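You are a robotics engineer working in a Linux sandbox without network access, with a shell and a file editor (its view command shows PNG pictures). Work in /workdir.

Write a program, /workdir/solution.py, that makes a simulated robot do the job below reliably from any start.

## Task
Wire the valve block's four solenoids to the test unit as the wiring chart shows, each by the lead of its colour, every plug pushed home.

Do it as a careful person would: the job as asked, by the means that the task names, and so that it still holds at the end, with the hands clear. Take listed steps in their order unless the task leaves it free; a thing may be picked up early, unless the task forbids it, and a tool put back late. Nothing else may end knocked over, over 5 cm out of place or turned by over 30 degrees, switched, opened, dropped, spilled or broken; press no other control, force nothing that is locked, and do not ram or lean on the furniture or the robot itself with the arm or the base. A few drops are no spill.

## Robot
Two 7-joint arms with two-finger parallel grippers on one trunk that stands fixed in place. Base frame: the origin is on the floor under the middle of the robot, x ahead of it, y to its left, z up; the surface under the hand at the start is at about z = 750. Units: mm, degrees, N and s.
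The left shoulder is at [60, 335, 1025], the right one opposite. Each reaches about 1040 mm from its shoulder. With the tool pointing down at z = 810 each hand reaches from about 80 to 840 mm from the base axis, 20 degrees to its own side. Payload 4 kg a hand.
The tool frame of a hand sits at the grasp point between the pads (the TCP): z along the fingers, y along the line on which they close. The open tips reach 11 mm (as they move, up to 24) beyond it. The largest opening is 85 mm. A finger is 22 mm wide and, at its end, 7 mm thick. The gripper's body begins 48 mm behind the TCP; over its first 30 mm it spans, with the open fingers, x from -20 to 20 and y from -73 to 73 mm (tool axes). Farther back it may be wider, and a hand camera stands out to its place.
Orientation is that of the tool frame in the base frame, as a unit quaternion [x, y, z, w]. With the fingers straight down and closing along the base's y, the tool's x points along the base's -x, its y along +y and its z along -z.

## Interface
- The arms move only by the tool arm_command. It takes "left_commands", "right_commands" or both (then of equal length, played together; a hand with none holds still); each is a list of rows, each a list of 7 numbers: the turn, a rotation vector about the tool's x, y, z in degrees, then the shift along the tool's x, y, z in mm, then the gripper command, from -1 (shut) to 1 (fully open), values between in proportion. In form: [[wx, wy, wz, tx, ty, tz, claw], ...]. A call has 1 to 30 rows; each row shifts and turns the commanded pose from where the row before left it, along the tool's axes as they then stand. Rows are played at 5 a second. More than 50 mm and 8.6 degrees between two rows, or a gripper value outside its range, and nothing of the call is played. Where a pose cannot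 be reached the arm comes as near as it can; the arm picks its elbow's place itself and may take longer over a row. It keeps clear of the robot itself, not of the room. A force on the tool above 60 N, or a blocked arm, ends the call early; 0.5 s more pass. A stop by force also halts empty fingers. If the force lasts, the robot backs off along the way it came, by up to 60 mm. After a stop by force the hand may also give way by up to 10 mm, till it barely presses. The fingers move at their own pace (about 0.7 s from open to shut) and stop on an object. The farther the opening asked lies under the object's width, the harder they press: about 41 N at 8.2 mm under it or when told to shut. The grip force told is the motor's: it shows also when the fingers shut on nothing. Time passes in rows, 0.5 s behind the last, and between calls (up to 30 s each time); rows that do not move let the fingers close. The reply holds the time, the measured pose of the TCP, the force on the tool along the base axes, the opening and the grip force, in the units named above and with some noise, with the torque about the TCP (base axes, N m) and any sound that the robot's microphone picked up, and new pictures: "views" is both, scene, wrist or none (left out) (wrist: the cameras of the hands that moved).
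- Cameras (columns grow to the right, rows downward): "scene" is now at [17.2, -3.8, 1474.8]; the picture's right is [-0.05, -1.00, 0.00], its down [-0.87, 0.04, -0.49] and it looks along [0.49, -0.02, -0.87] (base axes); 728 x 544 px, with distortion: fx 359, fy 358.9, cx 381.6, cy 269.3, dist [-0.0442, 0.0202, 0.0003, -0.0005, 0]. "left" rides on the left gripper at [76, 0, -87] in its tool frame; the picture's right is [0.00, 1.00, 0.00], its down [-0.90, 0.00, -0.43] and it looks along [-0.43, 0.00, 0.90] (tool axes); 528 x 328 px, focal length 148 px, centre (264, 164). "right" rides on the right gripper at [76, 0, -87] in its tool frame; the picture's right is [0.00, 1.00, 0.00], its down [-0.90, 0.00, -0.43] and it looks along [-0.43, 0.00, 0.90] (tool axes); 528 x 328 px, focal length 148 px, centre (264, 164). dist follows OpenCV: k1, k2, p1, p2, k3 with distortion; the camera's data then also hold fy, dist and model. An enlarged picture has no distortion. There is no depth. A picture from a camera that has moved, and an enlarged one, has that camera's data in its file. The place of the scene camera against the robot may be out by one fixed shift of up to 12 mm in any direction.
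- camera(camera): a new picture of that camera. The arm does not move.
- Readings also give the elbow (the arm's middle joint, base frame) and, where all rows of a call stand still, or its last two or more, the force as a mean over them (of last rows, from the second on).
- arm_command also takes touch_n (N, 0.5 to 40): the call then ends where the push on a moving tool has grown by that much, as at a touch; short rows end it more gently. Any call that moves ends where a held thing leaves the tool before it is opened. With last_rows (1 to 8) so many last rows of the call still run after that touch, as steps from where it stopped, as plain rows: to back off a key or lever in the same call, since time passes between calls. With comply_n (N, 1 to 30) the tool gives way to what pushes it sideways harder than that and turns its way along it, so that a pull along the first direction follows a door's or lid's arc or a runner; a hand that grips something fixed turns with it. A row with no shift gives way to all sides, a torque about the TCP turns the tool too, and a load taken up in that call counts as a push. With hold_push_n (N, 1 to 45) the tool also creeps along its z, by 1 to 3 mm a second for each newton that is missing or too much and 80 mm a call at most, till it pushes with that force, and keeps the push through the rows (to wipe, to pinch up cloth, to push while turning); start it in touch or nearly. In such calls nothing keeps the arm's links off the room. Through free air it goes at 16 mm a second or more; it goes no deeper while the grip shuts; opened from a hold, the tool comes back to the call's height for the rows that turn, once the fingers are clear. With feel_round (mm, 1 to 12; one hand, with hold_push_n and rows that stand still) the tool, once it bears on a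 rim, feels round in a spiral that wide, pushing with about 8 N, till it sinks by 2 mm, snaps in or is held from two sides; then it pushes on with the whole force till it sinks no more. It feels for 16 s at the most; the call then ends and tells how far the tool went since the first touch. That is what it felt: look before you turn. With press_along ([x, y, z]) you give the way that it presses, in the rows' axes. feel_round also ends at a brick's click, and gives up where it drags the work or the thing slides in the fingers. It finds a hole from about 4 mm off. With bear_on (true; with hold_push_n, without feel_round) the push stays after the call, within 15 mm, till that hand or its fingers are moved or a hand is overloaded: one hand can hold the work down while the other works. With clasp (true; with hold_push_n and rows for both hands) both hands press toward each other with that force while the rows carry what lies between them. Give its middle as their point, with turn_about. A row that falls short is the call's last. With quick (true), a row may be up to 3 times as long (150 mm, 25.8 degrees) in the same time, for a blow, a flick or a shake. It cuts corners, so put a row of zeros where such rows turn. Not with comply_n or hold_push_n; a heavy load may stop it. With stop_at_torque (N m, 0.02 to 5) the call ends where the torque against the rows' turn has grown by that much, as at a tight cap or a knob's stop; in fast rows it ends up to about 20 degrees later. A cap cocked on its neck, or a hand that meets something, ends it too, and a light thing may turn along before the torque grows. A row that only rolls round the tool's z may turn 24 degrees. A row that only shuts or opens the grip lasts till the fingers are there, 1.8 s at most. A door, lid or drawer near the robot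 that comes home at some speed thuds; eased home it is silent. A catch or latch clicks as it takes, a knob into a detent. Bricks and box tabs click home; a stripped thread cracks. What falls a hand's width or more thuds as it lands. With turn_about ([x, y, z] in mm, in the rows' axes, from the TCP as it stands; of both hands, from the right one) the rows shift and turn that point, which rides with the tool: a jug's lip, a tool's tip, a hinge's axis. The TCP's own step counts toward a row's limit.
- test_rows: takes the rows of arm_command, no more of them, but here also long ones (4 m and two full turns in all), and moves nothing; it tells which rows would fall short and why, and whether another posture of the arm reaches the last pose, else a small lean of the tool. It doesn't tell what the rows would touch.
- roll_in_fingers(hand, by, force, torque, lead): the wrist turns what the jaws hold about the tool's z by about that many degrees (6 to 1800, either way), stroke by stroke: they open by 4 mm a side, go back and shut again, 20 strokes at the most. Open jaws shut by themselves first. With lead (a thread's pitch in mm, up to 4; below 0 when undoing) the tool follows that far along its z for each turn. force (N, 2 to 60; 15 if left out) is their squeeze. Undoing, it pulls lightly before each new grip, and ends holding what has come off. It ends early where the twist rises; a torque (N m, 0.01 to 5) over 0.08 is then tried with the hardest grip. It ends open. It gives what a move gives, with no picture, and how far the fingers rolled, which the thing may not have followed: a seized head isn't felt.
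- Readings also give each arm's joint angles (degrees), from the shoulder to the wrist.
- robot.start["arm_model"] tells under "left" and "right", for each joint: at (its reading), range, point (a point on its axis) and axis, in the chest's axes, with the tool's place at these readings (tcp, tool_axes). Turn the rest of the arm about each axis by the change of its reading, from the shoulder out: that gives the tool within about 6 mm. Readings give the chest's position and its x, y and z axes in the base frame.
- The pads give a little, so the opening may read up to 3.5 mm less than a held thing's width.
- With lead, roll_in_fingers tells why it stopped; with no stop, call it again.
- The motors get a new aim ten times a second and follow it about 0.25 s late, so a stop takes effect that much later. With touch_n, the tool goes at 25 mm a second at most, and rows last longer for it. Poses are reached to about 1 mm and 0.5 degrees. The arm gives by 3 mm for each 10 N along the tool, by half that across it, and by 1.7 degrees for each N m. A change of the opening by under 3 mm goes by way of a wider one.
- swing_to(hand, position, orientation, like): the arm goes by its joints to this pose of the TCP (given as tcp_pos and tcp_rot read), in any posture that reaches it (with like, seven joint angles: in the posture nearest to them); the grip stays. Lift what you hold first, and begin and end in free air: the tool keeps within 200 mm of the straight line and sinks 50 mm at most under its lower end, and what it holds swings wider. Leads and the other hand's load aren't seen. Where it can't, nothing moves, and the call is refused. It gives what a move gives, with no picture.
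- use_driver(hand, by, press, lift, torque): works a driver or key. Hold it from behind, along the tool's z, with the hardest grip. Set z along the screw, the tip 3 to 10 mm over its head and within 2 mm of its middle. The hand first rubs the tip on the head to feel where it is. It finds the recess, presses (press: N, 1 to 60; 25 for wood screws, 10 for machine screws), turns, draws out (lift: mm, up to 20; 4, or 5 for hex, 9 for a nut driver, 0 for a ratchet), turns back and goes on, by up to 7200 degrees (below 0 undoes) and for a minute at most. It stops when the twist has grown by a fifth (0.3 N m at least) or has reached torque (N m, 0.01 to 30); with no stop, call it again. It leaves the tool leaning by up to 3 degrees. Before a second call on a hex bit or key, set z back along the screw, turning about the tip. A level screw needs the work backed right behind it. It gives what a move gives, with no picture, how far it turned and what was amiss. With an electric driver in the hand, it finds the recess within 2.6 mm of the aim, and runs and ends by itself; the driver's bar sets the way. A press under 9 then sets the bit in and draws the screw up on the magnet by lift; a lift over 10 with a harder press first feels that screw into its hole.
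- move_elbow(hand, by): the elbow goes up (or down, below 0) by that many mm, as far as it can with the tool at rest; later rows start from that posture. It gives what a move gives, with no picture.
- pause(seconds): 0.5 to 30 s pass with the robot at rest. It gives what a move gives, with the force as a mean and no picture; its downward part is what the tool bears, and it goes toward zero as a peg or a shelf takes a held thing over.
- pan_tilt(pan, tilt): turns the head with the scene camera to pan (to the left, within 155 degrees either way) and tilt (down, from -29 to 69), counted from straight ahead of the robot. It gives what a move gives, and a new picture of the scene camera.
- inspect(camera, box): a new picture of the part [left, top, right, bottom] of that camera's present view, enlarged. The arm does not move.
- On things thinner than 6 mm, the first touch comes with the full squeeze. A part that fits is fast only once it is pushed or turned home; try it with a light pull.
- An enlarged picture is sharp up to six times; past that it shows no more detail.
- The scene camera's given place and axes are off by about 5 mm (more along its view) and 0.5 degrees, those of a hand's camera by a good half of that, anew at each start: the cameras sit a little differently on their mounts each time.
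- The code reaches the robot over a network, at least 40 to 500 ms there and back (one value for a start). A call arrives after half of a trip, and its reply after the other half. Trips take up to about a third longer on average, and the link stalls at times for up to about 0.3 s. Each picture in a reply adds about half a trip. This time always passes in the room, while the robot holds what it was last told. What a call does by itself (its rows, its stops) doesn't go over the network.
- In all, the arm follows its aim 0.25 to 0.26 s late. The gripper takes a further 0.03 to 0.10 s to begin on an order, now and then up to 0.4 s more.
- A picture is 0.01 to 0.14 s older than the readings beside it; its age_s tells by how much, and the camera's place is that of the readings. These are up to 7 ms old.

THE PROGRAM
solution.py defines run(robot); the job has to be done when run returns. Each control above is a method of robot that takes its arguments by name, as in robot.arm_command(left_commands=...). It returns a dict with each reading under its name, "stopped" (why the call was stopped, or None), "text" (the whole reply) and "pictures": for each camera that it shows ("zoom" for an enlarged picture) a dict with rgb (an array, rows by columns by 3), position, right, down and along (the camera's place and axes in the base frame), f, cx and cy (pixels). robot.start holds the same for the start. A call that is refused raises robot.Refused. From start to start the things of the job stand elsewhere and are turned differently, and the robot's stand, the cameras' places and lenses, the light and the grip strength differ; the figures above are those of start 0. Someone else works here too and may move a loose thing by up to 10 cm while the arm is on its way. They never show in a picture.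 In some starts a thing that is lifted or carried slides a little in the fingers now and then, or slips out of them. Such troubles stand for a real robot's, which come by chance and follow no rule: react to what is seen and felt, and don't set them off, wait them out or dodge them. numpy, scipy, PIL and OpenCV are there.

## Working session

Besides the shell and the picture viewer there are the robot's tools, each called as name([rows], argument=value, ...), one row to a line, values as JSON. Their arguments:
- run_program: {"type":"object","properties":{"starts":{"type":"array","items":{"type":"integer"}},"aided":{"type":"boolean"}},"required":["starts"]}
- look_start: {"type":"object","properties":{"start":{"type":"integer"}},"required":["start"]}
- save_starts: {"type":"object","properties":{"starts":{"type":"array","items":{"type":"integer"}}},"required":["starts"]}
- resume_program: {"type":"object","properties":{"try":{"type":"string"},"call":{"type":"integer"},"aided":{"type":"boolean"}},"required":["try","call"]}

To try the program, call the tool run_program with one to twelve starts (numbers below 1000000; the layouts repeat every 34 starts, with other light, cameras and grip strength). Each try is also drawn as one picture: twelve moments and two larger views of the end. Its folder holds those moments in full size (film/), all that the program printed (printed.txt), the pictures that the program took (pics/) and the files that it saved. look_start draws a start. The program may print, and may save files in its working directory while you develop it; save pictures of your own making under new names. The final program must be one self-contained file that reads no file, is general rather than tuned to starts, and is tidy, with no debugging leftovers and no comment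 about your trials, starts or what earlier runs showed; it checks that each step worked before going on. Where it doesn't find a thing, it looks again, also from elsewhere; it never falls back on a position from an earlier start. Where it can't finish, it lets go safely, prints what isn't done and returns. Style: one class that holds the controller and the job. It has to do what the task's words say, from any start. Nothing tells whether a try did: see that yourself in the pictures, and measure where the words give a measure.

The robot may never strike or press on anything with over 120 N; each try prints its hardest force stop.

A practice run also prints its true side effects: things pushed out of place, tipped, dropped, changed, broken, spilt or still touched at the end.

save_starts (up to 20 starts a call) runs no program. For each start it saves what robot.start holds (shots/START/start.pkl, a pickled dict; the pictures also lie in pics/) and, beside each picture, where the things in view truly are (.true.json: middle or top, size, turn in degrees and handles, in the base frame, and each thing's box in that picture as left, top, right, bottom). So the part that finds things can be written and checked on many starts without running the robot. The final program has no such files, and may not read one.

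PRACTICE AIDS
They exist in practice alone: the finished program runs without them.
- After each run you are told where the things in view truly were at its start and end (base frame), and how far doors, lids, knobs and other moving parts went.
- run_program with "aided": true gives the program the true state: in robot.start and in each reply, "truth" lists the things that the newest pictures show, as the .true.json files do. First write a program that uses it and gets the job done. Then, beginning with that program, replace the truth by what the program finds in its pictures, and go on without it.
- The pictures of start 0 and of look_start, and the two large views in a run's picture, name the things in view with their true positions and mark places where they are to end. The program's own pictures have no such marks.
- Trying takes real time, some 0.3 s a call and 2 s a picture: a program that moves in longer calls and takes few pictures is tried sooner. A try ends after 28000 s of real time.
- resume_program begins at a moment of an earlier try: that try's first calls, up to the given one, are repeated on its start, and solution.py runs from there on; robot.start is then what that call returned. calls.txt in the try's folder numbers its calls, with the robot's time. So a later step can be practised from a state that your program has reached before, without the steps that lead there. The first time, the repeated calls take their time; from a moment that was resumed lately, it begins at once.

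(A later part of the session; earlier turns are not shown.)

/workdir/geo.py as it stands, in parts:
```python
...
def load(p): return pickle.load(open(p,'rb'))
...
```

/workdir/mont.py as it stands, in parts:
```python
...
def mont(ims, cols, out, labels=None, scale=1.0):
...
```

run_program(starts=[20,21,22,23,24,25,26], aided=false)

```text
start 20: the program ran to its end; ended at 524 s after 295 calls; force stops 0; side effects: none; picture: runs/026_start20/film.png
truly, at the start (base frame, mm): red lead middle [370.0, -140.0, 753.0]; red plug middle [391.0, 107.0, 758.0], turned -5.0 degrees; red plug middle [349.0, -387.0, 758.0], turned 175.0 degrees; yellow lead middle [441.0, -145.0, 753.0]; yellow plug middle [436.0, 103.0, 758.0], turned 1.0 degrees; yellow plug middle [447.0, -393.0, 758.0], turned -179.0 degrees; blue lead middle [497.0, -152.0, 753.0]; blue plug middle [485.0, 96.0, 758.0], turned 3.0 degrees; blue plug middle [510.0, -400.0, 758.0], turned -177.0 degrees; white lead middle [562.0, 29.0, 753.0]; white plug middle [538.0, 276.0, 758.0], turned 6.0 degrees; white plug middle [586.0, -218.0, 758.0], turned -174.0 degrees; pinion washer middle [475.0, 360.0, 762.0], turned -90.0 degrees; pin cap middle [420.0, 360.0, 755.0], turned -90.0 degrees; needle bearing middle [535.0, 360.0, 760.0], turned -90.0 degrees; planet pinion middle [600.0, 350.0, 760.0], turned -90.0 degrees
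truly, at the end (base frame, mm): red lead middle [528.0, -56.0, 775.0]; red plug middle [622.0, 112.0, 792.0], turned -90.0 degrees; red plug middle [622.0, -235.0, 793.0], turned -90.0 degrees; yellow lead middle [549.0, -133.0, 780.0]; yellow plug middle [622.0, 64.0, 793.0], turned -89.0 degrees; yellow plug middle [622.0, -332.0, 792.0], turned -90.0 degrees; blue lead middle [500.0, -77.0, 770.0]; blue plug middle [622.0, 16.0, 793.0], turned -90.0 degrees; blue plug middle [622.0, -188.0, 793.0], turned -90.0 degrees; white lead middle [507.0, -146.0, 766.0]; white plug middle [622.0, -32.0, 793.0], turned -90.0 degrees; white plug middle [621.0, -283.0, 792.0], turned -91.0 degrees; pin cap middle [420.0, 480.0, 755.0], turned -90.0 degrees; pinion washer middle [475.0, 480.0, 762.0], turned -90.0 degrees; pin cap middle [420.0, 420.0, 755.0], turned -90.0 degrees; splined hub middle [470.0, -590.0, 774.0], turned -90.0 degrees

start 21: the program ran to its end; ended at 637 s after 354 calls; force stops 0; side effects: none; picture: runs/026_start21/film.png
truly, at the start (base frame, mm): red lead middle [362.0, -153.0, 754.0]; red plug middle [318.0, 89.0, 758.0], turned 8.0 degrees; red plug middle [398.0, -395.0, 758.0], turned -174.0 degrees; yellow lead middle [347.0, -70.0, 753.0]; yellow plug middle [363.0, 177.0, 758.0], turned -4.0 degrees; yellow plug middle [329.0, -318.0, 758.0], turned 177.0 degrees; blue lead middle [469.0, 10.0, 754.0]; blue plug middle [424.0, 252.0, 758.0], turned 11.0 degrees; blue plug middle [517.0, -231.0, 758.0], turned -175.0 degrees; white lead middle [500.0, -4.0, 753.0]; white plug middle [529.0, 242.0, 758.0], turned -7.0 degrees; white plug middle [468.0, -250.0, 758.0], turned 179.0 degrees; needle bearing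 middle [435.0, 410.0, 760.0], turned -90.0 degrees; planet pinion middle [500.0, 400.0, 760.0], turned -90.0 degrees; pinion washer middle [375.0, 410.0, 762.0], turned -90.0 degrees
truly, at the end (base frame, mm): red lead middle [430.0, -3.0, 770.0]; red plug middle [522.0, 162.0, 792.0], turned -89.0 degrees; red plug middle [521.0, -185.0, 793.0], turned -92.0 degrees; yellow lead middle [448.0, -83.0, 774.0]; yellow plug middle [522.0, 114.0, 792.0], turned -88.0 degrees; yellow plug middle [522.0, -281.0, 792.0], turned -92.0 degrees; blue lead middle [425.0, -49.0, 767.0]; blue plug middle [522.0, 67.0, 792.0], turned -91.0 degrees; blue plug middle [522.0, -138.0, 793.0], turned -90.0 degrees; white lead middle [413.0, -85.0, 765.0]; white plug middle [522.0, 18.0, 792.0], turned -90.0 degrees; white plug middle [522.0, -233.0, 792.0], turned -92.0 degrees; lugged steel plate middle [396.0, -665.0, 812.0], turned -90.0 degrees; splined hub middle [370.0, -540.0, 774.0], turned -90.0 degrees; lugged steel plate middle [436.0, -665.0, 812.0], turned -90.0 degrees; pinion washer middle [375.0, 470.0, 762.0], turned -90.0 degrees

start 22: the program ran to its end; ended at 552 s after 291 calls; force stops 0; side effects: none; picture: runs/026_start22/film.png
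truly, at the start (base frame, mm): red lead middle [265.0, -60.0, 753.0]; red plug middle [273.0, 188.0, 758.0], turned -2.0 degrees; red plug middle [256.0, -308.0, 758.0], turned 178.0 degrees; yellow lead middle [396.0, 20.0, 754.0]; yellow plug middle [427.0, 266.0, 758.0], turned 2.0 degrees; yellow plug middle [339.0, -221.0, 758.0], turned 173.0 degrees; blue lead middle [357.0, 21.0, 753.0]; blue plug middle [328.0, 266.0, 758.0], turned 8.0 degrees; blue plug middle [400.0, -221.0, 758.0], turned -176.0 degrees; white lead middle [512.0, 47.0, 753.0]; white plug middle [506.0, 295.0, 758.0], turned 1.0 degrees; white plug middle [517.0, -201.0, 758.0], turned -179.0 degrees; wiring chart middle [755.0, -100.0, 883.0], turned -88.0 degrees
truly, at the end (base frame, mm): red lead middle [428.0, -7.0, 774.0]; red plug middle [522.0, 162.0, 792.0], turned -89.0 degrees; red plug middle [522.0, -186.0, 793.0], turned -90.0 degrees; yellow lead middle [445.0, -84.0, 775.0]; yellow plug middle [522.0, 113.0, 792.0], turned -88.0 degrees; yellow plug middle [522.0, -281.0, 792.0], turned -92.0 degrees; blue lead middle [402.0, -19.0, 765.0]; blue plug middle [522.0, 66.0, 792.0], turned -90.0 degrees; blue plug middle [522.0, -138.0, 792.0], turned -92.0 degrees; white lead middle [428.0, -80.0, 771.0]; white plug middle [522.0, 18.0, 792.0], turned -91.0 degrees; white plug middle [522.0, -234.0, 792.0], turned -90.0 degrees; lugged steel plate middle [396.0, -665.0, 812.0], turned -90.0 degrees; splined hub middle [370.0, -540.0, 774.0], turned -90.0 degrees; lugged steel plate middle [436.0, -665.0, 812.0], turned -90.0 degrees; pinion washer middle [375.0, 470.0, 762.0], turned -90.0 degrees

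start 23: the program ran to its end; ended at 444 s after 236 calls; force stops 0; side effects: none; picture: runs/026_start23/film.png
truly, at the start (base frame, mm): red lead middle [246.0, 42.0, 753.0]; red plug middle [237.0, 290.0, 758.0], turned 2.0 degrees; red plug middle [255.0, -206.0, 758.0], turned -178.0 degrees; yellow lead middle [351.0, 21.0, 753.0]; yellow plug middle [343.0, 269.0, 758.0], turned 2.0 degrees; yellow plug middle [359.0, -227.0, 758.0], turned -178.0 degrees; blue lead middle [498.0, 118.0, 753.0]; blue plug middle [479.0, 365.0, 758.0], turned 5.0 degrees; blue plug middle [518.0, -129.0, 758.0], turned -176.0 degrees; white lead middle [488.0, -48.0, 753.0]; white plug middle [505.0, 198.0, 758.0], turned -14.0 degrees; white plug middle [490.0, -296.0, 758.0], turned -180.0 degrees; pinion washer middle [375.0, 460.0, 762.0], turned -90.0 degrees; needle bearing middle [435.0, 460.0, 760.0], turned -90.0 degrees; planet pinion middle [500.0, 450.0, 760.0], turned -90.0 degrees; pin cap middle [320.0, 460.0, 755.0], turned -90.0 degrees
truly, at the end (base frame, mm): red lead middle [427.0, 43.0, 776.0]; red plug middle [522.0, 212.0, 793.0], turned -90.0 degrees; red plug middle [522.0, -136.0, 792.0], turned -91.0 degrees; yellow lead middle [447.0, -33.0, 776.0]; yellow plug middle [522.0, 164.0, 792.0], turned -89.0 degrees; yellow plug middle [522.0, -231.0, 792.0], turned -91.0 degrees; blue lead middle [409.0, 46.0, 768.0]; blue plug middle [522.0, 116.0, 793.0], turned -90.0 degrees; blue plug middle [522.0, -88.0, 792.0], turned -91.0 degrees; white lead middle [409.0, -49.0, 767.0]; white plug middle [522.0, 68.0, 792.0], turned -90.0 degrees; white plug middle [522.0, -184.0, 792.0], turned -89.0 degrees; lugged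 steel plate middle [396.0, -615.0, 812.0], turned -90.0 degrees; lugged steel plate middle [436.0, -615.0, 812.0], turned -90.0 degrees; lugged steel plate middle [476.0, -615.0, 812.0], turned -90.0 degrees; splined hub middle [370.0, -490.0, 774.0], turned -90.0 degrees

start 24: the program ran to its end; ended at 435 s after 220 calls; force stops 0; side effects: none; picture: runs/026_start24/film.png
truly, at the start (base frame, mm): red lead middle [381.0, -46.0, 753.0]; red plug middle [374.0, 202.0, 758.0], turned 2.0 degrees; red plug middle [388.0, -294.0, 758.0], turned -178.0 degrees; yellow lead middle [576.0, -117.0, 753.0]; yellow plug middle [609.0, 128.0, 758.0], turned -3.0 degrees; yellow plug middle [540.0, -362.0, 758.0], turned 173.0 degrees; blue lead middle [503.0, 55.0, 753.0]; blue plug middle [505.0, 303.0, 758.0], turned 0.0 degrees; blue plug middle [501.0, -193.0, 758.0], turned 180.0 degrees; white lead middle [571.0, 126.0, 753.0]; white plug middle [601.0, 372.0, 758.0], turned -5.0 degrees; white plug middle [541.0, -120.0, 758.0], turned 176.0 degrees; splined hub middle [470.0, -490.0, 774.0], turned -90.0 degrees; apply piston middle [595.0, -473.0, 757.0], turned -90.0 degrees; pinion washer middle [475.0, 460.0, 762.0], turned -90.0 degrees; pin cap middle [420.0, 460.0, 755.0], turned -90.0 degrees
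truly, at the end (base frame, mm): red lead middle [526.0, 43.0, 779.0]; red plug middle [622.0, 212.0, 793.0], turned -89.0 degrees; red plug middle [622.0, -136.0, 793.0], turned -90.0 degrees; yellow lead middle [552.0, -33.0, 772.0]; yellow plug middle [622.0, 163.0, 792.0], turned -89.0 degrees; yellow plug middle [622.0, -232.0, 793.0], turned -90.0 degrees; blue lead middle [504.0, 1.0, 769.0]; blue plug middle [622.0, 116.0, 793.0], turned -90.0 degrees; blue plug middle [622.0, -88.0, 792.0], turned -90.0 degrees; white lead middle [507.0, -42.0, 769.0]; white plug middle [622.0, 68.0, 793.0], turned -90.0 degrees; white plug middle [622.0, -183.0, 793.0], turned -91.0 degrees; lugged steel plate middle [496.0, -615.0, 812.0], turned -90.0 degrees; splined hub middle [470.0, -490.0, 774.0], turned -90.0 degrees; lugged steel plate middle [536.0, -615.0, 812.0], turned -90.0 degrees; pin cap middle [420.0, 520.0, 755.0], turned -90.0 degrees

start 25: the program ran to its end; ended at 480 s after 268 calls; force stops 0; side effects: none; picture: runs/026_start25/film.png
truly, at the start (base frame, mm): red lead middle [296.0, 125.0, 754.0]; red plug middle [359.0, 362.0, 758.0], turned -16.0 degrees; red plug middle [273.0, -121.0, 758.0], turned 180.0 degrees; yellow lead middle [308.0, 104.0, 753.0]; yellow plug middle [290.0, 341.0, 758.0], turned -11.0 degrees; yellow plug middle [366.0, -132.0, 758.0], turned -171.0 degrees; blue lead middle [450.0, -9.0, 753.0]; blue plug middle [393.0, 226.0, 758.0], turned 3.0 degrees; blue plug middle [513.0, -245.0, 758.0], turned -167.0 degrees; white lead middle [424.0, 71.0, 754.0]; white plug middle [420.0, 319.0, 758.0], turned 1.0 degrees; white plug middle [428.0, -176.0, 758.0], turned -179.0 degrees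; pinion washer middle [375.0, 460.0, 762.0], turned -90.0 degrees; needle bearing middle [435.0, 460.0, 760.0], turned -90.0 degrees; planet pinion middle [500.0, 450.0, 760.0], turned -90.0 degrees; pin cap middle [320.0, 460.0, 755.0], turned -90.0 degrees
truly, at the end (base frame, mm): red lead middle [427.0, 42.0, 775.0]; red plug middle [522.0, 212.0, 792.0], turned -90.0 degrees; red plug middle [522.0, -135.0, 792.0], turned -91.0 degrees; yellow lead middle [450.0, -33.0, 778.0]; yellow plug middle [522.0, 164.0, 792.0], turned -89.0 degrees; yellow plug middle [522.0, -232.0, 792.0], turned -90.0 degrees; blue lead middle [404.0, -1.0, 770.0]; blue plug middle [522.0, 116.0, 792.0], turned -90.0 degrees; blue plug middle [522.0, -88.0, 792.0], turned -90.0 degrees; white lead middle [408.0, -42.0, 768.0]; white plug middle [522.0, 68.0, 792.0], turned -90.0 degrees; white plug middle [522.0, -183.0, 792.0], turned -91.0 degrees; lugged steel plate middle [396.0, -615.0, 812.0], turned -90.0 degrees; lugged steel plate middle [436.0, -615.0, 812.0], turned -90.0 degrees; lugged steel plate middle [476.0, -615.0, 812.0], turned -90.0 degrees; lugged steel plate middle [516.0, -615.0, 812.0], turned -90.0 degrees

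start 26: the program ran to its end; ended at 468 s after 252 calls; force stops 0; side effects: none; picture: runs/026_start26/film.png
truly, at the start (base frame, mm): red lead middle [347.0, 26.0, 754.0]; red plug middle [407.0, 264.0, 758.0], turned -16.0 degrees; red plug middle [275.0, -208.0, 758.0], turned 159.0 degrees; yellow lead middle [345.0, -65.0, 753.0]; yellow plug middle [339.0, 171.0, 758.0], turned -17.0 degrees; yellow plug middle [353.0, -304.0, 758.0], turned 178.0 degrees; blue lead middle [464.0, 45.0, 754.0]; blue plug middle [532.0, 283.0, 758.0], turned -5.0 degrees; blue plug middle [395.0, -195.0, 758.0], turned 171.0 degrees; white lead middle [474.0, 10.0, 753.0]; white plug middle [461.0, 255.0, 758.0], turned -2.0 degrees; white plug middle [486.0, -236.0, 758.0], turned -176.0 degrees; wiring chart middle [753.0, -10.0, 883.0], turned -87.0 degrees; planet pinion middle [500.0, 400.0, 760.0], turned -90.0 degrees; needle bearing middle [435.0, 410.0, 760.0], turned -90.0 degrees; pinion washer middle [375.0, 410.0, 762.0], turned -90.0 degrees
truly, at the end (base frame, mm): red lead middle [427.0, -7.0, 776.0]; red plug middle [522.0, 162.0, 793.0], turned -90.0 degrees; red plug middle [522.0, -186.0, 792.0], turned -90.0 degrees; yellow lead middle [448.0, -82.0, 783.0]; yellow plug middle [522.0, 114.0, 793.0], turned -90.0 degrees; yellow plug middle [522.0, -282.0, 793.0], turned -91.0 degrees; blue lead middle [404.0, -15.0, 767.0]; blue plug middle [522.0, 66.0, 793.0], turned -90.0 degrees; blue plug middle [522.0, -137.0, 792.0], turned -91.0 degrees; white lead middle [408.0, -91.0, 768.0]; white plug middle [522.0, 18.0, 792.0], turned -90.0 degrees; white plug middle [522.0, -233.0, 792.0], turned -91.0 degrees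; lugged steel plate middle [396.0, -665.0, 812.0], turned -90.0 degrees; splined hub middle [370.0, -540.0, 774.0], turned -90.0 degrees; lugged steel plate middle [436.0, -665.0, 812.0], turned -90.0 degrees; pinion washer middle [375.0, 470.0, 762.0], turned -90.0 degrees
```

run_program(starts=[27,28,29,30,31,32,33], aided=false)

```text
start 27: the program ran to its end; ended at 420 s after 237 calls; force stops 0; side effects: none; picture: runs/027_start27/film.png
truly, at the start (base frame, mm): red lead middle [309.0, 15.0, 753.0]; red plug middle [317.0, 263.0, 758.0], turned -2.0 degrees; red plug middle [301.0, -232.0, 758.0], turned 178.0 degrees; yellow lead middle [486.0, -174.0, 754.0]; yellow plug middle [542.0, 52.0, 758.0], turned -33.0 degrees; yellow plug middle [464.0, -414.0, 758.0], turned 167.0 degrees; blue lead middle [500.0, 50.0, 753.0]; blue plug middle [465.0, 292.0, 758.0], turned 7.0 degrees; blue plug middle [530.0, -191.0, 758.0], turned 180.0 degrees; white lead middle [497.0, -71.0, 758.0]; white plug middle [533.0, 157.0, 758.0], turned -28.0 degrees; white plug middle [467.0, -302.0, 759.0], turned 154.0 degrees; pinion washer middle [425.0, 410.0, 762.0], turned -90.0 degrees; needle bearing middle [485.0, 410.0, 760.0], turned -90.0 degrees; pin cap middle [370.0, 410.0, 755.0], turned -90.0 degrees; planet pinion middle [550.0, 400.0, 760.0], turned -90.0 degrees
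truly, at the end (base frame, mm): red lead middle [475.0, -13.0, 773.0]; red plug middle [572.0, 162.0, 792.0], turned -89.0 degrees; red plug middle [572.0, -186.0, 793.0], turned -91.0 degrees; yellow lead middle [498.0, -83.0, 781.0]; yellow plug middle [572.0, 114.0, 792.0], turned -89.0 degrees; yellow plug middle [572.0, -281.0, 793.0], turned -91.0 degrees; blue lead middle [463.0, -38.0, 771.0]; blue plug middle [572.0, 66.0, 793.0], turned -91.0 degrees; blue plug middle [572.0, -138.0, 792.0], turned -90.0 degrees; white lead middle [460.0, -110.0, 768.0]; white plug middle [572.0, 18.0, 792.0], turned -90.0 degrees; white plug middle [572.0, -234.0, 792.0], turned -90.0 degrees; splined hub middle [420.0, -540.0, 774.0], turned -90.0 degrees; pinion washer middle [425.0, 470.0, 762.0], turned -90.0 degrees; pinion washer middle [425.0, 530.0, 762.0], turned -90.0 degrees; lugged steel plate middle [446.0, -665.0, 812.0], turned -90.0 degrees

start 28: the program ran to its end; ended at 556 s after 316 calls; force stops 0; side effects: none; picture: runs/027_start28/film.png
truly, at the start (base frame, mm): red lead middle [309.0, 56.0, 753.0]; red plug middle [365.0, 298.0, 758.0], turned -13.0 degrees; red plug middle [252.0, -185.0, 758.0], turned 167.0 degrees; yellow lead middle [484.0, 57.0, 753.0]; yellow plug middle [463.0, 304.0, 758.0], turned 5.0 degrees; yellow plug middle [506.0, -190.0, 758.0], turned -175.0 degrees; blue lead middle [515.0, -17.0, 753.0]; blue plug middle [506.0, 231.0, 758.0], turned 2.0 degrees; blue plug middle [525.0, -264.0, 758.0], turned -178.0 degrees; white lead middle [477.0, -102.0, 753.0]; white plug middle [491.0, 145.0, 758.0], turned -6.0 degrees; white plug middle [477.0, -350.0, 758.0], turned -178.0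 degrees; wiring chart middle [783.0, -123.0, 883.0], turned -92.0 degrees; apply piston middle [495.0, -523.0, 757.0], turned -90.0 degrees; planet pinion middle [500.0, 400.0, 760.0], turned -90.0 degrees; needle bearing middle [435.0, 410.0, 760.0], turned -90.0 degrees
truly, at the end (base frame, mm): red lead middle [429.0, -5.0, 771.0]; red plug middle [522.0, 162.0, 792.0], turned -90.0 degrees; red plug middle [522.0, -185.0, 792.0], turned -91.0 degrees; yellow lead middle [449.0, -80.0, 771.0]; yellow plug middle [522.0, 113.0, 792.0], turned -89.0 degrees; yellow plug middle [522.0, -281.0, 792.0], turned -92.0 degrees; blue lead middle [424.0, -8.0, 770.0]; blue plug middle [522.0, 66.0, 793.0], turned -90.0 degrees; blue plug middle [521.0, -138.0, 793.0], turned -89.0 degrees; white lead middle [465.0, -94.0, 766.0]; white plug middle [521.0, 18.0, 793.0], turned -91.0 degrees; white plug middle [522.0, -234.0, 793.0], turned -90.0 degrees; lugged steel plate middle [396.0, -665.0, 812.0], turned -90.0 degrees; lugged steel plate middle [436.0, -665.0, 812.0], turned -90.0 degrees; splined hub middle [370.0, -540.0, 774.0], turned -90.0 degrees; pinion washer middle [375.0, 470.0, 762.0], turned -90.0 degrees

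start 29: the program ran to its end; ended at 463 s after 264 calls; force stops 0; side effects: none; picture: runs/027_start29/film.png
truly, at the start (base frame, mm): red lead middle [303.0, -3.0, 753.0]; red plug middle [308.0, 245.0, 758.0], turned -1.0 degrees; red plug middle [297.0, -251.0, 758.0], turned 179.0 degrees; yellow lead middle [376.0, 12.0, 753.0]; yellow plug middle [402.0, 259.0, 758.0], turned -6.0 degrees; yellow plug middle [350.0, -235.0, 758.0], turned 174.0 degrees; blue lead middle [449.0, -152.0, 753.0]; blue plug middle [397.0, 91.0, 758.0], turned 12.0 degrees; blue plug middle [501.0, -394.0, 758.0], turned -168.0 degrees; white lead middle [475.0, -41.0, 753.0]; white plug middle [472.0, 207.0, 758.0], turned 1.0 degrees; white plug middle [474.0, -289.0, 758.0], turned -180.0 degrees; planet pinion middle [500.0, 400.0, 760.0], turned -90.0 degrees; needle bearing middle [435.0, 410.0, 760.0], turned -90.0 degrees; wiring chart middle [758.0, -144.0, 883.0], turned -94.0 degrees; pinion washer middle [375.0, 410.0, 762.0], turned -90.0 degrees
truly, at the end (base frame, mm): red lead middle [437.0, -1.0, 774.0]; red plug middle [522.0, 162.0, 792.0], turned -88.0 degrees; red plug middle [522.0, -186.0, 792.0], turned -91.0 degrees; yellow lead middle [448.0, -83.0, 778.0]; yellow plug middle [522.0, 114.0, 792.0], turned -89.0 degrees; yellow plug middle [522.0, -281.0, 793.0], turned -91.0 degrees; blue lead middle [446.0, -48.0, 767.0]; blue plug middle [522.0, 66.0, 792.0], turned -90.0 degrees; blue plug middle [522.0, -138.0, 792.0], turned -89.0 degrees; white lead middle [407.0, -106.0, 769.0]; white plug middle [522.0, 18.0, 793.0], turned -90.0 degrees; white plug middle [522.0, -234.0, 792.0], turned -90.0 degrees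; lugged steel plate middle [396.0, -665.0, 812.0], turned -90.0 degrees; splined hub middle [370.0, -540.0, 774.0], turned -90.0 degrees; lugged steel plate middle [436.0, -665.0, 812.0], turned -90.0 degrees; pinion washer middle [375.0, 530.0, 762.0], turned -90.0 degrees

start 30: the program ran to its end; ended at 560 s after 291 calls; force stops 0; side effects: none; picture: runs/027_start30/film.png
truly, at the start (base frame, mm): red lead middle [368.0, 171.0, 753.0]; red plug middle [350.0, 418.0, 758.0], turned 4.0 degrees; red plug middle [385.0, -77.0, 758.0], turned -176.0 degrees; yellow lead middle [426.0, 116.0, 753.0]; yellow plug middle [420.0, 364.0, 758.0], turned 1.0 degrees; yellow plug middle [433.0, -132.0, 758.0], turned -179.0 degrees; blue lead middle [559.0, 73.0, 753.0]; blue plug middle [551.0, 321.0, 758.0], turned 2.0 degrees; blue plug middle [567.0, -175.0, 758.0], turned -178.0 degrees; white lead middle [488.0, 137.0, 753.0]; white plug middle [482.0, 385.0, 758.0], turned 2.0 degrees; white plug middle [495.0, -111.0, 758.0], turned -178.0 degrees
truly, at the end (base frame, mm): red lead middle [477.0, 94.0, 775.0]; red plug middle [572.0, 262.0, 793.0], turned -89.0 degrees; red plug middle [572.0, -85.0, 792.0], turned -92.0 degrees; yellow lead middle [499.0, 18.0, 779.0]; yellow plug middle [572.0, 214.0, 793.0], turned -89.0 degrees; yellow plug middle [572.0, -181.0, 792.0], turned -92.0 degrees; blue lead middle [455.0, 59.0, 769.0]; blue plug middle [572.0, 166.0, 793.0], turned -90.0 degrees; blue plug middle [572.0, -38.0, 792.0], turned -90.0 degrees; white lead middle [462.0, 16.0, 767.0]; white plug middle [572.0, 118.0, 792.0], turned -91.0 degrees; white plug middle [572.0, -134.0, 792.0], turned -91.0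 degrees; lugged steel plate middle [446.0, -565.0, 812.0], turned -90.0 degrees; lugged steel plate middle [486.0, -565.0, 812.0], turned -90.0 degrees; lugged steel plate middle [526.0, -565.0, 812.0], turned -90.0 degrees; splined hub middle [420.0, -440.0, 774.0], turned -90.0 degrees

start 31: the program ran to its end; ended at 547 s after 261 calls; force stops 0; side effects: none; picture: runs/027_start31/film.png
truly, at the start (base frame, mm): red lead middle [443.0, -186.0, 753.0]; red plug middle [488.0, 58.0, 758.0], turned -11.0 degrees; red plug middle [397.0, -429.0, 758.0], turned 169.0 degrees; yellow lead middle [285.0, 59.0, 753.0]; yellow plug middle [285.0, 307.0, 758.0], turned 0.0 degrees; yellow plug middle [284.0, -189.0, 758.0], turned 180.0 degrees; blue lead middle [377.0, -3.0, 753.0]; blue plug middle [358.0, 244.0, 758.0], turned 4.0 degrees; blue plug middle [395.0, -250.0, 758.0], turned -176.0 degrees; white lead middle [491.0, -119.0, 753.0]; white plug middle [508.0, 128.0, 758.0], turned -4.0 degrees; white plug middle [475.0, -366.0, 758.0], turned 176.0 degrees; planet pinion middle [500.0, 400.0, 760.0], turned -90.0 degrees; needle bearing middle [435.0, 410.0, 760.0], turned -90.0 degrees; pinion washer middle [375.0, 410.0, 762.0], turned -90.0 degrees; wiring chart middle [779.0, -77.0, 883.0], turned -91.0 degrees
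truly, at the end (base frame, mm): red lead middle [429.0, -11.0, 767.0]; red plug middle [522.0, 162.0, 792.0], turned -89.0 degrees; red plug middle [522.0, -186.0, 792.0], turned -90.0 degrees; yellow lead middle [447.0, -83.0, 780.0]; yellow plug middle [522.0, 114.0, 792.0], turned -89.0 degrees; yellow plug middle [522.0, -281.0, 792.0], turned -92.0 degrees; blue lead middle [400.0, -24.0, 769.0]; blue plug middle [522.0, 66.0, 792.0], turned -90.0 degrees; blue plug middle [522.0, -138.0, 793.0], turned -91.0 degrees; white lead middle [412.0, -89.0, 770.0]; white plug middle [522.0, 18.0, 793.0], turned -90.0 degrees; white plug middle [522.0, -234.0, 793.0], turned -90.0 degrees; lugged steel plate middle [396.0, -665.0, 812.0], turned -90.0 degrees; splined hub middle [370.0, -540.0, 774.0], turned -90.0 degrees; lugged steel plate middle [436.0, -665.0, 812.0], turned -90.0 degrees; pinion washer middle [375.0, 530.0, 762.0], turned -90.0 degrees

start 32: the program ran to its end; ended at 553 s after 303 calls; force stops 0; side effects: none; picture: runs/027_start32/film.png
truly, at the start (base frame, mm): red lead middle [363.0, -138.0, 753.0]; red plug middle [322.0, 107.0, 758.0], turned 10.0 degrees; red plug middle [404.0, -383.0, 758.0], turned -170.0 degrees; yellow lead middle [422.0, 14.0, 753.0]; yellow plug middle [419.0, 262.0, 758.0], turned 1.0 degrees; yellow plug middle [425.0, -234.0, 758.0], turned -179.0 degrees; blue lead middle [516.0, 56.0, 753.0]; blue plug middle [538.0, 303.0, 758.0], turned -5.0 degrees; blue plug middle [494.0, -191.0, 758.0], turned 175.0 degrees; white lead middle [464.0, -106.0, 753.0]; white plug middle [471.0, 142.0, 758.0], turned -2.0 degrees; white plug middle [456.0, -354.0, 758.0], turned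 178.0 degrees; wiring chart middle [757.0, -29.0, 883.0], turned -91.0 degrees; planet pinion middle [500.0, 400.0, 760.0], turned -90.0 degrees; needle bearing middle [435.0, 410.0, 760.0], turned -90.0 degrees; pinion washer middle [375.0, 410.0, 762.0], turned -90.0 degrees
truly, at the end (base frame, mm): red lead middle [427.0, -7.0, 777.0]; red plug middle [522.0, 162.0, 792.0], turned -90.0 degrees; red plug middle [522.0, -186.0, 793.0], turned -90.0 degrees; yellow lead middle [452.0, -82.0, 772.0]; yellow plug middle [522.0, 114.0, 792.0], turned -90.0 degrees; yellow plug middle [522.0, -281.0, 793.0], turned -91.0 degrees; blue lead middle [401.0, -27.0, 767.0]; blue plug middle [522.0, 66.0, 792.0], turned -90.0 degrees; blue plug middle [522.0, -138.0, 792.0], turned -90.0 degrees; white lead middle [407.0, -97.0, 770.0]; white plug middle [522.0, 18.0, 792.0], turned -90.0 degrees; white plug middle [522.0, -234.0, 792.0], turned -90.0 degrees; lugged steel plate middle [396.0, -665.0, 812.0], turned -90.0 degrees; splined hub middle [370.0, -540.0, 774.0], turned -90.0 degrees; lugged steel plate middle [436.0, -665.0, 812.0], turned -90.0 degrees; pinion washer middle [375.0, 470.0, 762.0], turned -90.0 degrees

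start 33: the program ran to its end; ended at 610 s after 298 calls; force stops 0; side effects: none; picture: runs/027_start33/film.png
truly, at the start (base frame, mm): red lead middle [404.0, -183.0, 753.0]; red plug middle [418.0, 65.0, 758.0], turned -3.0 degrees; red plug middle [390.0, -430.0, 758.0], turned 177.0 degrees; yellow lead middle [576.0, -56.0, 753.0]; yellow plug middle [565.0, 193.0, 758.0], turned 4.0 degrees; yellow plug middle [612.0, -302.0, 758.0], turned -163.0 degrees; blue lead middle [535.0, -229.0, 754.0]; blue plug middle [594.0, 10.0, 758.0], turned -20.0 degrees; blue plug middle [498.0, -475.0, 758.0], turned 172.0 degrees; white lead middle [563.0, -136.0, 753.0]; white plug middle [548.0, 110.0, 758.0], turned -4.0 degrees; white plug middle [579.0, -381.0, 758.0], turned -176.0 degrees; apply piston middle [595.0, -623.0, 757.0], turned -90.0 degrees; splined hub middle [470.0, -640.0, 774.0], turned -90.0 degrees; lugged steel plate middle [536.0, -765.0, 812.0], turned -90.0 degrees; lugged steel plate middle [576.0, -765.0, 812.0], turned -90.0 degrees
truly, at the end (base frame, mm): red lead middle [526.0, -106.0, 778.0]; red plug middle [621.0, 62.0, 793.0], turned -89.0 degrees; red plug middle [622.0, -285.0, 792.0], turned -92.0 degrees; yellow lead middle [548.0, -183.0, 778.0]; yellow plug middle [622.0, 14.0, 792.0], turned -88.0 degrees; yellow plug middle [622.0, -382.0, 793.0], turned -91.0 degrees; blue lead middle [501.0, -148.0, 767.0]; blue plug middle [622.0, -34.0, 792.0], turned -90.0 degrees; blue plug middle [622.0, -238.0, 792.0], turned -90.0 degrees; white lead middle [514.0, -182.0, 768.0]; white plug middle [622.0, -82.0, 792.0], turned -91.0 degrees; white plug middle [622.0, -334.0, 793.0], turned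 -90.0 degrees; pin cap middle [420.0, 430.0, 755.0], turned -90.0 degrees; pinion washer middle [475.0, 430.0, 762.0], turned -90.0 degrees; planet carrier middle [545.0, 565.0, 786.0], turned -90.0 degrees; splined hub middle [470.0, -640.0, 774.0], turned -90.0 degrees
```

```bash
cd /workdir; ls runs/027_start33 runs/027_start33/film; ls runs/027_start33/pics | sed -n '1,40p' | tr '\n' ' '; echo; ls runs/027_start33/pics | tail -6; cut -d' ' -f4- runs/02[67]_*/calls.txt | sort | uniq -c; wc -c runs/02[67]_*/printed.txt | tail -15; cat mont.py; cat runs/027_start33/pics/$(ls runs/027_start33/pics | grep json | tail -1) | head -c 600
```

```text
runs/027_start33:
calls.txt
film
film.png
pics
printed.txt
solution.py

runs/027_start33/film:
00_0s.png
01_35s.png
02_61s.png
03_86s.png
04_113s.png
05_149s.png
06_191s.png
07_246s.png
08_318s.png
09_398s.png
10_493s.png
11_610s.png
000_left.json 000_left.png 000_right.json 000_right.png 000_scene.json 000_scene.png 004_scene.json 004_scene.png 005_zoom.json 005_zoom.png 006_zoom.json 006_zoom.png 009_zoom.json 009_zoom.png 010_zoom.json 010_zoom.png 012_zoom.json 012_zoom.png 013_zoom.json 013_zoom.png 016_zoom.json 016_zoom.png 017_zoom.json 017_zoom.png 019_zoom.json 019_zoom.png 020_zoom.json 020_zoom.png 023_zoom.json 023_zoom.png 024_zoom.json 024_zoom.png 030_zoom.json 030_zoom.png 031_zoom.json 031_zoom.png 033_zoom.json 033_zoom.png 036_zoom.json 036_zoom.png 
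324_zoom.json
324_zoom.png
339_zoom.json
339_zoom.png
340_zoom.json
340_zoom.png
   2978 arm_command
    795 inspect
     14 pan_tilt
     99 swing_to
0 runs/026_start20/printed.txt
0 runs/026_start21/printed.txt
0 runs/026_start22/printed.txt
0 runs/026_start23/printed.txt
0 runs/026_start24/printed.txt
0 runs/026_start25/printed.txt
0 runs/026_start26/printed.txt
0 runs/027_start27/printed.txt
0 runs/027_start28/printed.txt
0 runs/027_start29/printed.txt
0 runs/027_start30/printed.txt
0 runs/027_start31/printed.txt
0 runs/027_start32/printed.txt
0 runs/027_start33/printed.txt
0 total
import cv2, numpy as np, sys
def mont(ims, cols, out, labels=None, scale=1.0):
    ims=[cv2.imread(i) if isinstance(i,str) else i for i in ims]
    ims=[cv2.cvtColor(i,cv2.COLOR_GRAY2BGR) if i.ndim==2 else i for i in ims]
    H=max(i.shape[0] for i in ims); W=max(i.shape[1] for i in ims)
    rows=(len(ims)+cols-1)//cols
    M=np.zeros((rows*H,cols*W,3),np.uint8)
    for k,i in enumerate(ims):
        r,c=divmod(k,cols); M[r*H:r*H+i.shape[0],c*W:c*W+i.shape[1]]=i
        if labels: cv2.putText(M,str(labels[k]),(c*W+4,r*H+18),0,0.6,(0,255,255),2)
    if scale!=1: M=cv2.resize(M,None,fx=scale,fy=scale,interpolation=cv2.INTER_AREA)
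    cv2.imwrite(out,M)
{"position": [25.1, -0.2, 1482.8], "right": [-0.0025, -1.0, 0.0], "down": [-0.8185, 0.0021, -0.5745], "along": [0.5745, -0.0014, -0.8185], "f": 918.6, "cx": -122.5, "cy": 208.9, "age_s": 0.029}
```

```bash
cd /workdir; cat > t_end.py <<'E'
import glob,json,re,sys,cv2,numpy as np
from mont import mont
def proj(c,P):
    r=np.asarray(P,float)-c['position']; z=r@c['along']
    return np.stack([c['cx']-.5+c['f']*(r@c['right'])/z,c['cy']-.5+c['f']*(r@c['down'])/z],-1).astype(np.float32)
OFF={20:(100,-50),21:(0,0),22:(0,0),23:(0,50),24:(100,50),25:(0,50),26:(0,0),27:(50,0),28:(0,0),29:(0,0),30:(50,100),31:(0,0),32:(0,0),33:(100,-100)}
ims=[];lab=[]
for D in sorted(glob.glob('runs/02[67]_*')):
    s=int(D.split('start')[1]); ox,oy=OFF[s]
    fs=sorted(glob.glob(D+'/pics/*_zoom.json')); C=[json.load(open(f)) for f in fs]
    scene=[k for k,c in enumerate(C) if c['position'][2]>1400]
    chart=cv2.imread(fs[scene[2]][:-4]+'png'); chart=cv2.resize(chart,(600,int(chart.shape[0]*600/chart.shape[1])),interpolation=cv2.INTER_AREA)[:190]
    y,x=np.meshgrid(np.linspace(210,-330,600)+oy,np.linspace(640,440,170)+ox)
    P=np.stack([x,y,0*x+795],-1); out=0
    for k,side in zip(scene[-2:],(y>oy-60,y<=oy-60)):
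        im=cv2.imread(fs[k][:-4]+'png')
        out=out+cv2.remap(im,proj(C[k],P),None,cv2.INTER_LINEAR)*side[...,None].astype(np.uint8)
    ims.append(np.r_[np.pad(chart,((0,190-len(chart)),(0,0),(0,0))),out]); lab.append(s)
mont(ims[:8],3,'v/e1.png',lab[:8],0.85); mont(ims[8:],3,'v/e2.png',lab[8:],0.85)
E
python t_end.py
```

```text
(no output)
```

View /workdir/v/e1.png

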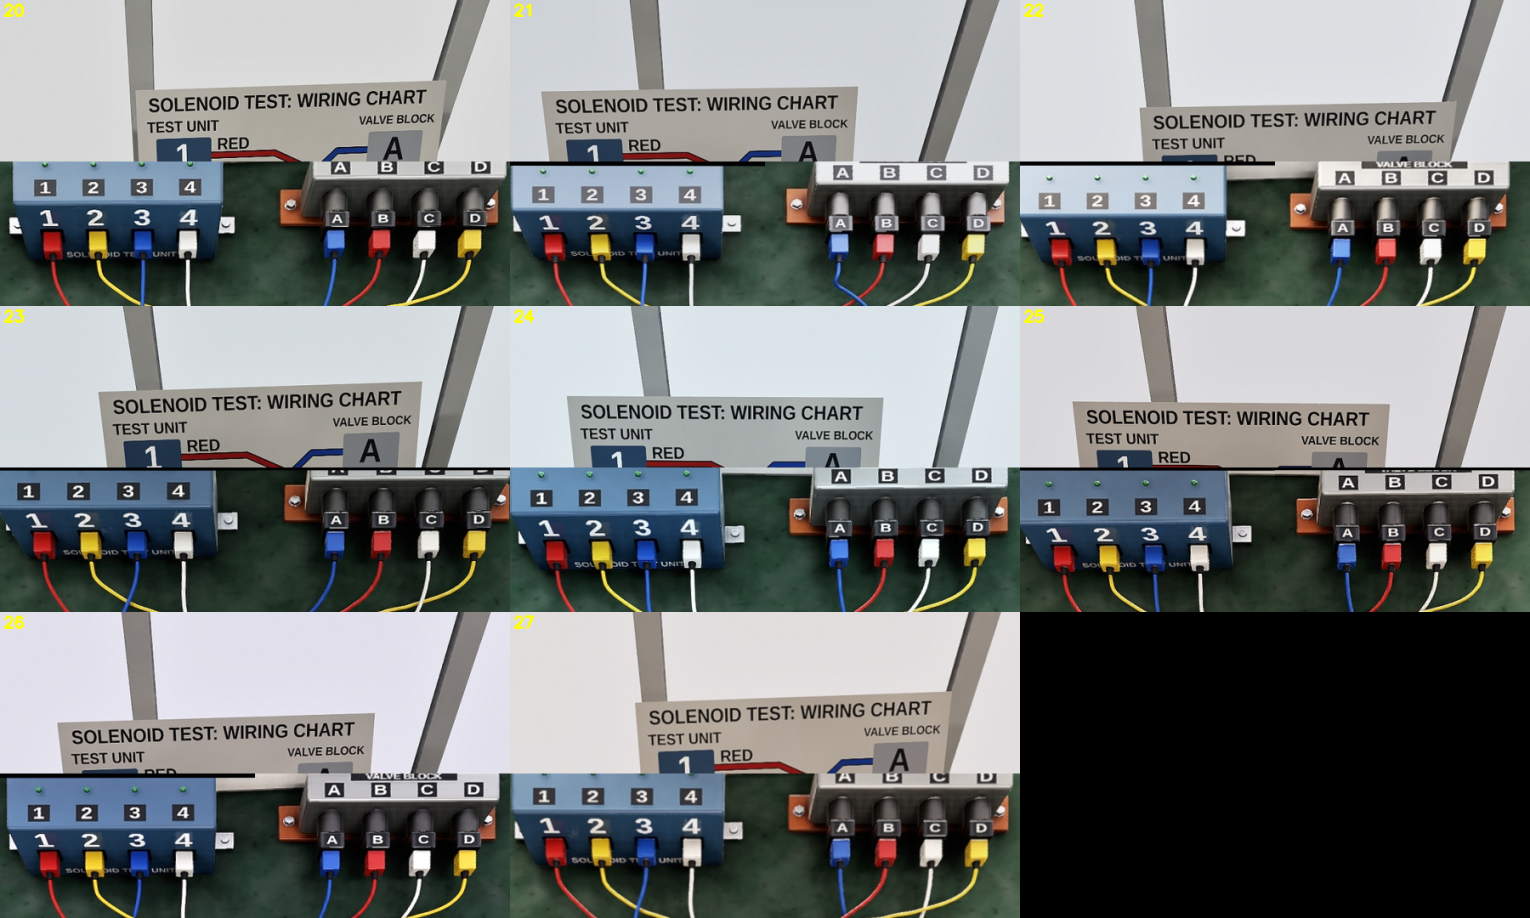

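View /workdir/v/e2.png

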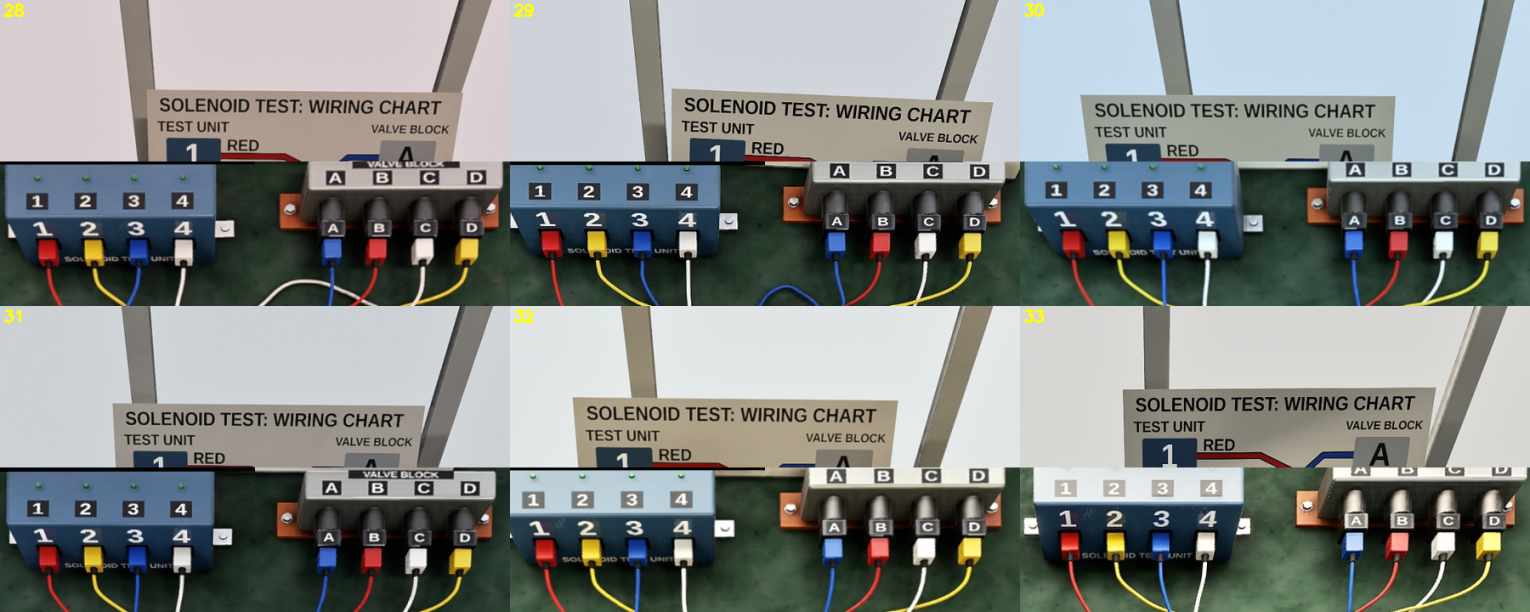

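```bash
cd /workdir; cat > t_slip.py <<'E'
import glob,json,re,sys,cv2,numpy as np
from mont import mont
ims=[];lab=[]
for D in sorted(glob.glob('runs/02[567]_*')):
    fs=sorted(glob.glob(D+'/pics/*_zoom.json')); C=[json.load(open(f)) for f in fs]
    scene=[k for k,c in enumerate(C) if c['position'][2]>1400]
    if '025' not in D:
        im=cv2.imread(fs[scene[2]][:-4]+'png'); ims.append(cv2.resize(im[im.shape[0]//5:],(380,220),interpolation=cv2.INTER_AREA)); lab.append(D[-2:])
    L=[l.split() for l in open(D+'/calls.txt')]; t=np.array([float(l[1]) for l in L]); d=np.diff(t,prepend=0)
    k=0;seq=[]
    for l,dd in zip(L,d):
        if l[3]=='inspect': seq.append('S' if k in scene else 'H'); k+=1
        elif l[3]=='arm_command': seq.append(f'{dd:.1f}')
    segs=' '.join(seq).split('S S')[2:-1]
    full=0; odd=[]; n=0
    for s in segs:
        parts=s.split('H')
        if len(parts)==2:
            v=[float(x) for x in parts[1].split()]; n+=1
            odd.append(' '.join(f'{x:.1f}' for x in v[-8:])+f' ({len(v)})')
    print(D[5:],'actions',len(segs),'one-look',n,'no-look',sum('H' not in s for s in segs))
    if D[5:] in ('025_start142','025_start176','025_start121') or '025' not in D:
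        for o in odd: print('    ',o)
mont(ims,4,'v/e1.png',lab)
E
python t_slip.py
```

```text
025_start108 actions 13 one-look 5 no-look 0
025_start116 actions 10 one-look 1 no-look 0
025_start118 actions 13 one-look 3 no-look 2
025_start119 actions 10 one-look 2 no-look 0
025_start120 actions 11 one-look 2 no-look 1
025_start121 actions 12 one-look 4 no-look 0
     1.1 1.1 1.9 6.3 1.9 1.3 1.5 2.5 (12)
     1.1 1.6 1.9 3.7 1.9 1.1 1.4 2.9 (13)
     3.7 (1)
     1.0 1.1 1.9 2.1 1.9 1.0 1.5 5.2 (12)
025_start136 actions 12 one-look 4 no-look 0
025_start137 actions 10 one-look 2 no-look 0
025_start142 actions 15 one-look 5 no-look 1
     1.2 1.2 2.1 7.4 2.0 1.2 1.6 3.3 (13)
     1.2 1.3 2.0 3.8 2.4 1.2 1.7 2.4 (12)
     1.3 1.7 2.1 6.2 2.3 1.3 1.6 3.2 (12)
     1.9 4.5 1.3 1.6 1.3 1.6 3.3 (7)
     1.2 1.2 1.2 2.1 3.3 1.2 1.6 2.8 (14)
025_start176 actions 14 one-look 5 no-look 0
     1.1 1.2 1.1 1.9 4.1 1.0 1.5 2.9 (11)
     1.0 1.1 1.9 3.7 2.1 1.0 1.6 2.3 (13)
     1.1 1.2 1.9 6.0 1.9 1.1 1.4 2.9 (15)
     1.1 1.6 1.9 5.6 1.8 1.1 1.4 3.1 (16)
     1.1 1.0 2.0 2.2 1.9 1.1 1.5 2.9 (14)
026_start20 actions 11 one-look 1 no-look 2
     1.1 0.9 1.1 1.0 3.8 1.0 1.2 2.2 (15)
026_start21 actions 15 one-look 6 no-look 0
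     1.1 1.1 1.9 7.0 1.9 1.1 1.6 2.7 (14)
     1.2 1.1 1.9 3.0 2.0 1.3 1.5 2.6 (15)
     1.1 1.6 1.9 5.3 1.9 1.1 1.5 3.1 (12)
     1.1 1.6 1.9 5.5 1.9 1.1 1.5 4.7 (14)
     2.5 (1)
     1.2 1.6 1.9 2.1 2.3 1.1 2.0 2.7 (15)
026_start22 actions 11 one-look 3 no-look 0
     1.2 1.1 2.0 2.4 2.0 1.1 1.5 4.0 (11)
     1.1 1.2 2.0 7.6 1.8 1.2 1.5 2.5 (16)
     1.1 1.1 2.0 4.9 1.8 1.2 1.5 3.1 (18)
026_start23 actions 10 one-look 2 no-look 0
     1.0 1.0 1.9 5.8 1.8 1.0 1.5 3.0 (11)
     1.0 1.0 1.9 5.2 1.9 1.0 1.4 2.8 (11)
026_start24 actions 9 one-look 1 no-look 0
     1.8 1.1 2.0 7.3 1.9 1.6 1.5 3.4 (12)
026_start25 actions 11 one-look 2 no-look 1
     1.0 1.4 1.9 3.6 1.9 1.0 1.5 2.7 (14)
     1.1 1.0 1.9 1.4 1.8 1.1 1.9 2.8 (15)
026_start26 actions 10 one-look 1 no-look 1
     1.1 1.6 2.0 2.6 1.9 1.1 1.5 3.5 (12)
027_start27 actions 10 one-look 1 no-look 1
     1.0 0.9 1.9 6.2 1.8 1.0 1.5 3.6 (12)
027_start28 actions 12 one-look 4 no-look 0
     0.9 1.0 1.8 7.2 2.0 1.0 1.4 2.9 (17)
     0.9 1.0 1.8 4.0 1.9 1.0 1.4 2.6 (16)
     1.0 1.0 1.8 5.9 2.0 1.0 1.4 2.5 (14)
     0.9 1.0 1.8 4.5 1.8 1.0 1.3 3.0 (15)
027_start29 actions 10 one-look 2 no-look 0
     1.0 1.0 1.9 2.0 2.0 0.9 1.4 2.6 (15)
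     1.0 1.0 1.8 4.3 1.9 1.0 1.4 2.9 (13)
027_start30 actions 12 one-look 4 no-look 0
     1.1 1.3 2.0 2.3 2.0 1.2 1.5 2.8 (16)
     1.1 1.2 2.1 5.2 2.0 1.1 1.5 2.8 (15)
     1.1 1.1 2.0 4.9 2.0 1.1 1.6 2.7 (11)
     1.5 1.2 1.9 5.7 1.9 1.1 1.6 3.1 (13)
027_start31 actions 10 one-look 2 no-look 0
     1.3 1.4 2.1 7.5 2.1 1.3 1.7 3.9 (12)
     1.2 1.3 2.2 5.5 2.2 1.3 1.7 3.3 (15)
027_start32 actions 13 one-look 5 no-look 0
     1.1 1.0 1.9 2.3 1.9 1.1 1.4 3.7 (12)
     1.1 1.1 1.9 7.1 2.0 1.0 1.5 3.0 (14)
     1.1 1.5 1.9 4.8 1.8 1.1 1.4 3.0 (14)
     1.0 1.1 1.8 2.1 1.9 1.0 1.5 3.6 (13)
     1.1 1.0 1.9 3.5 1.8 1.1 1.4 2.7 (15)
027_start33 actions 12 one-look 2 no-look 1
     1.2 1.3 2.0 7.0 2.3 1.2 1.6 4.6 (15)
     1.2 1.7 2.1 5.1 2.0 1.2 1.6 3.9 (16)
```

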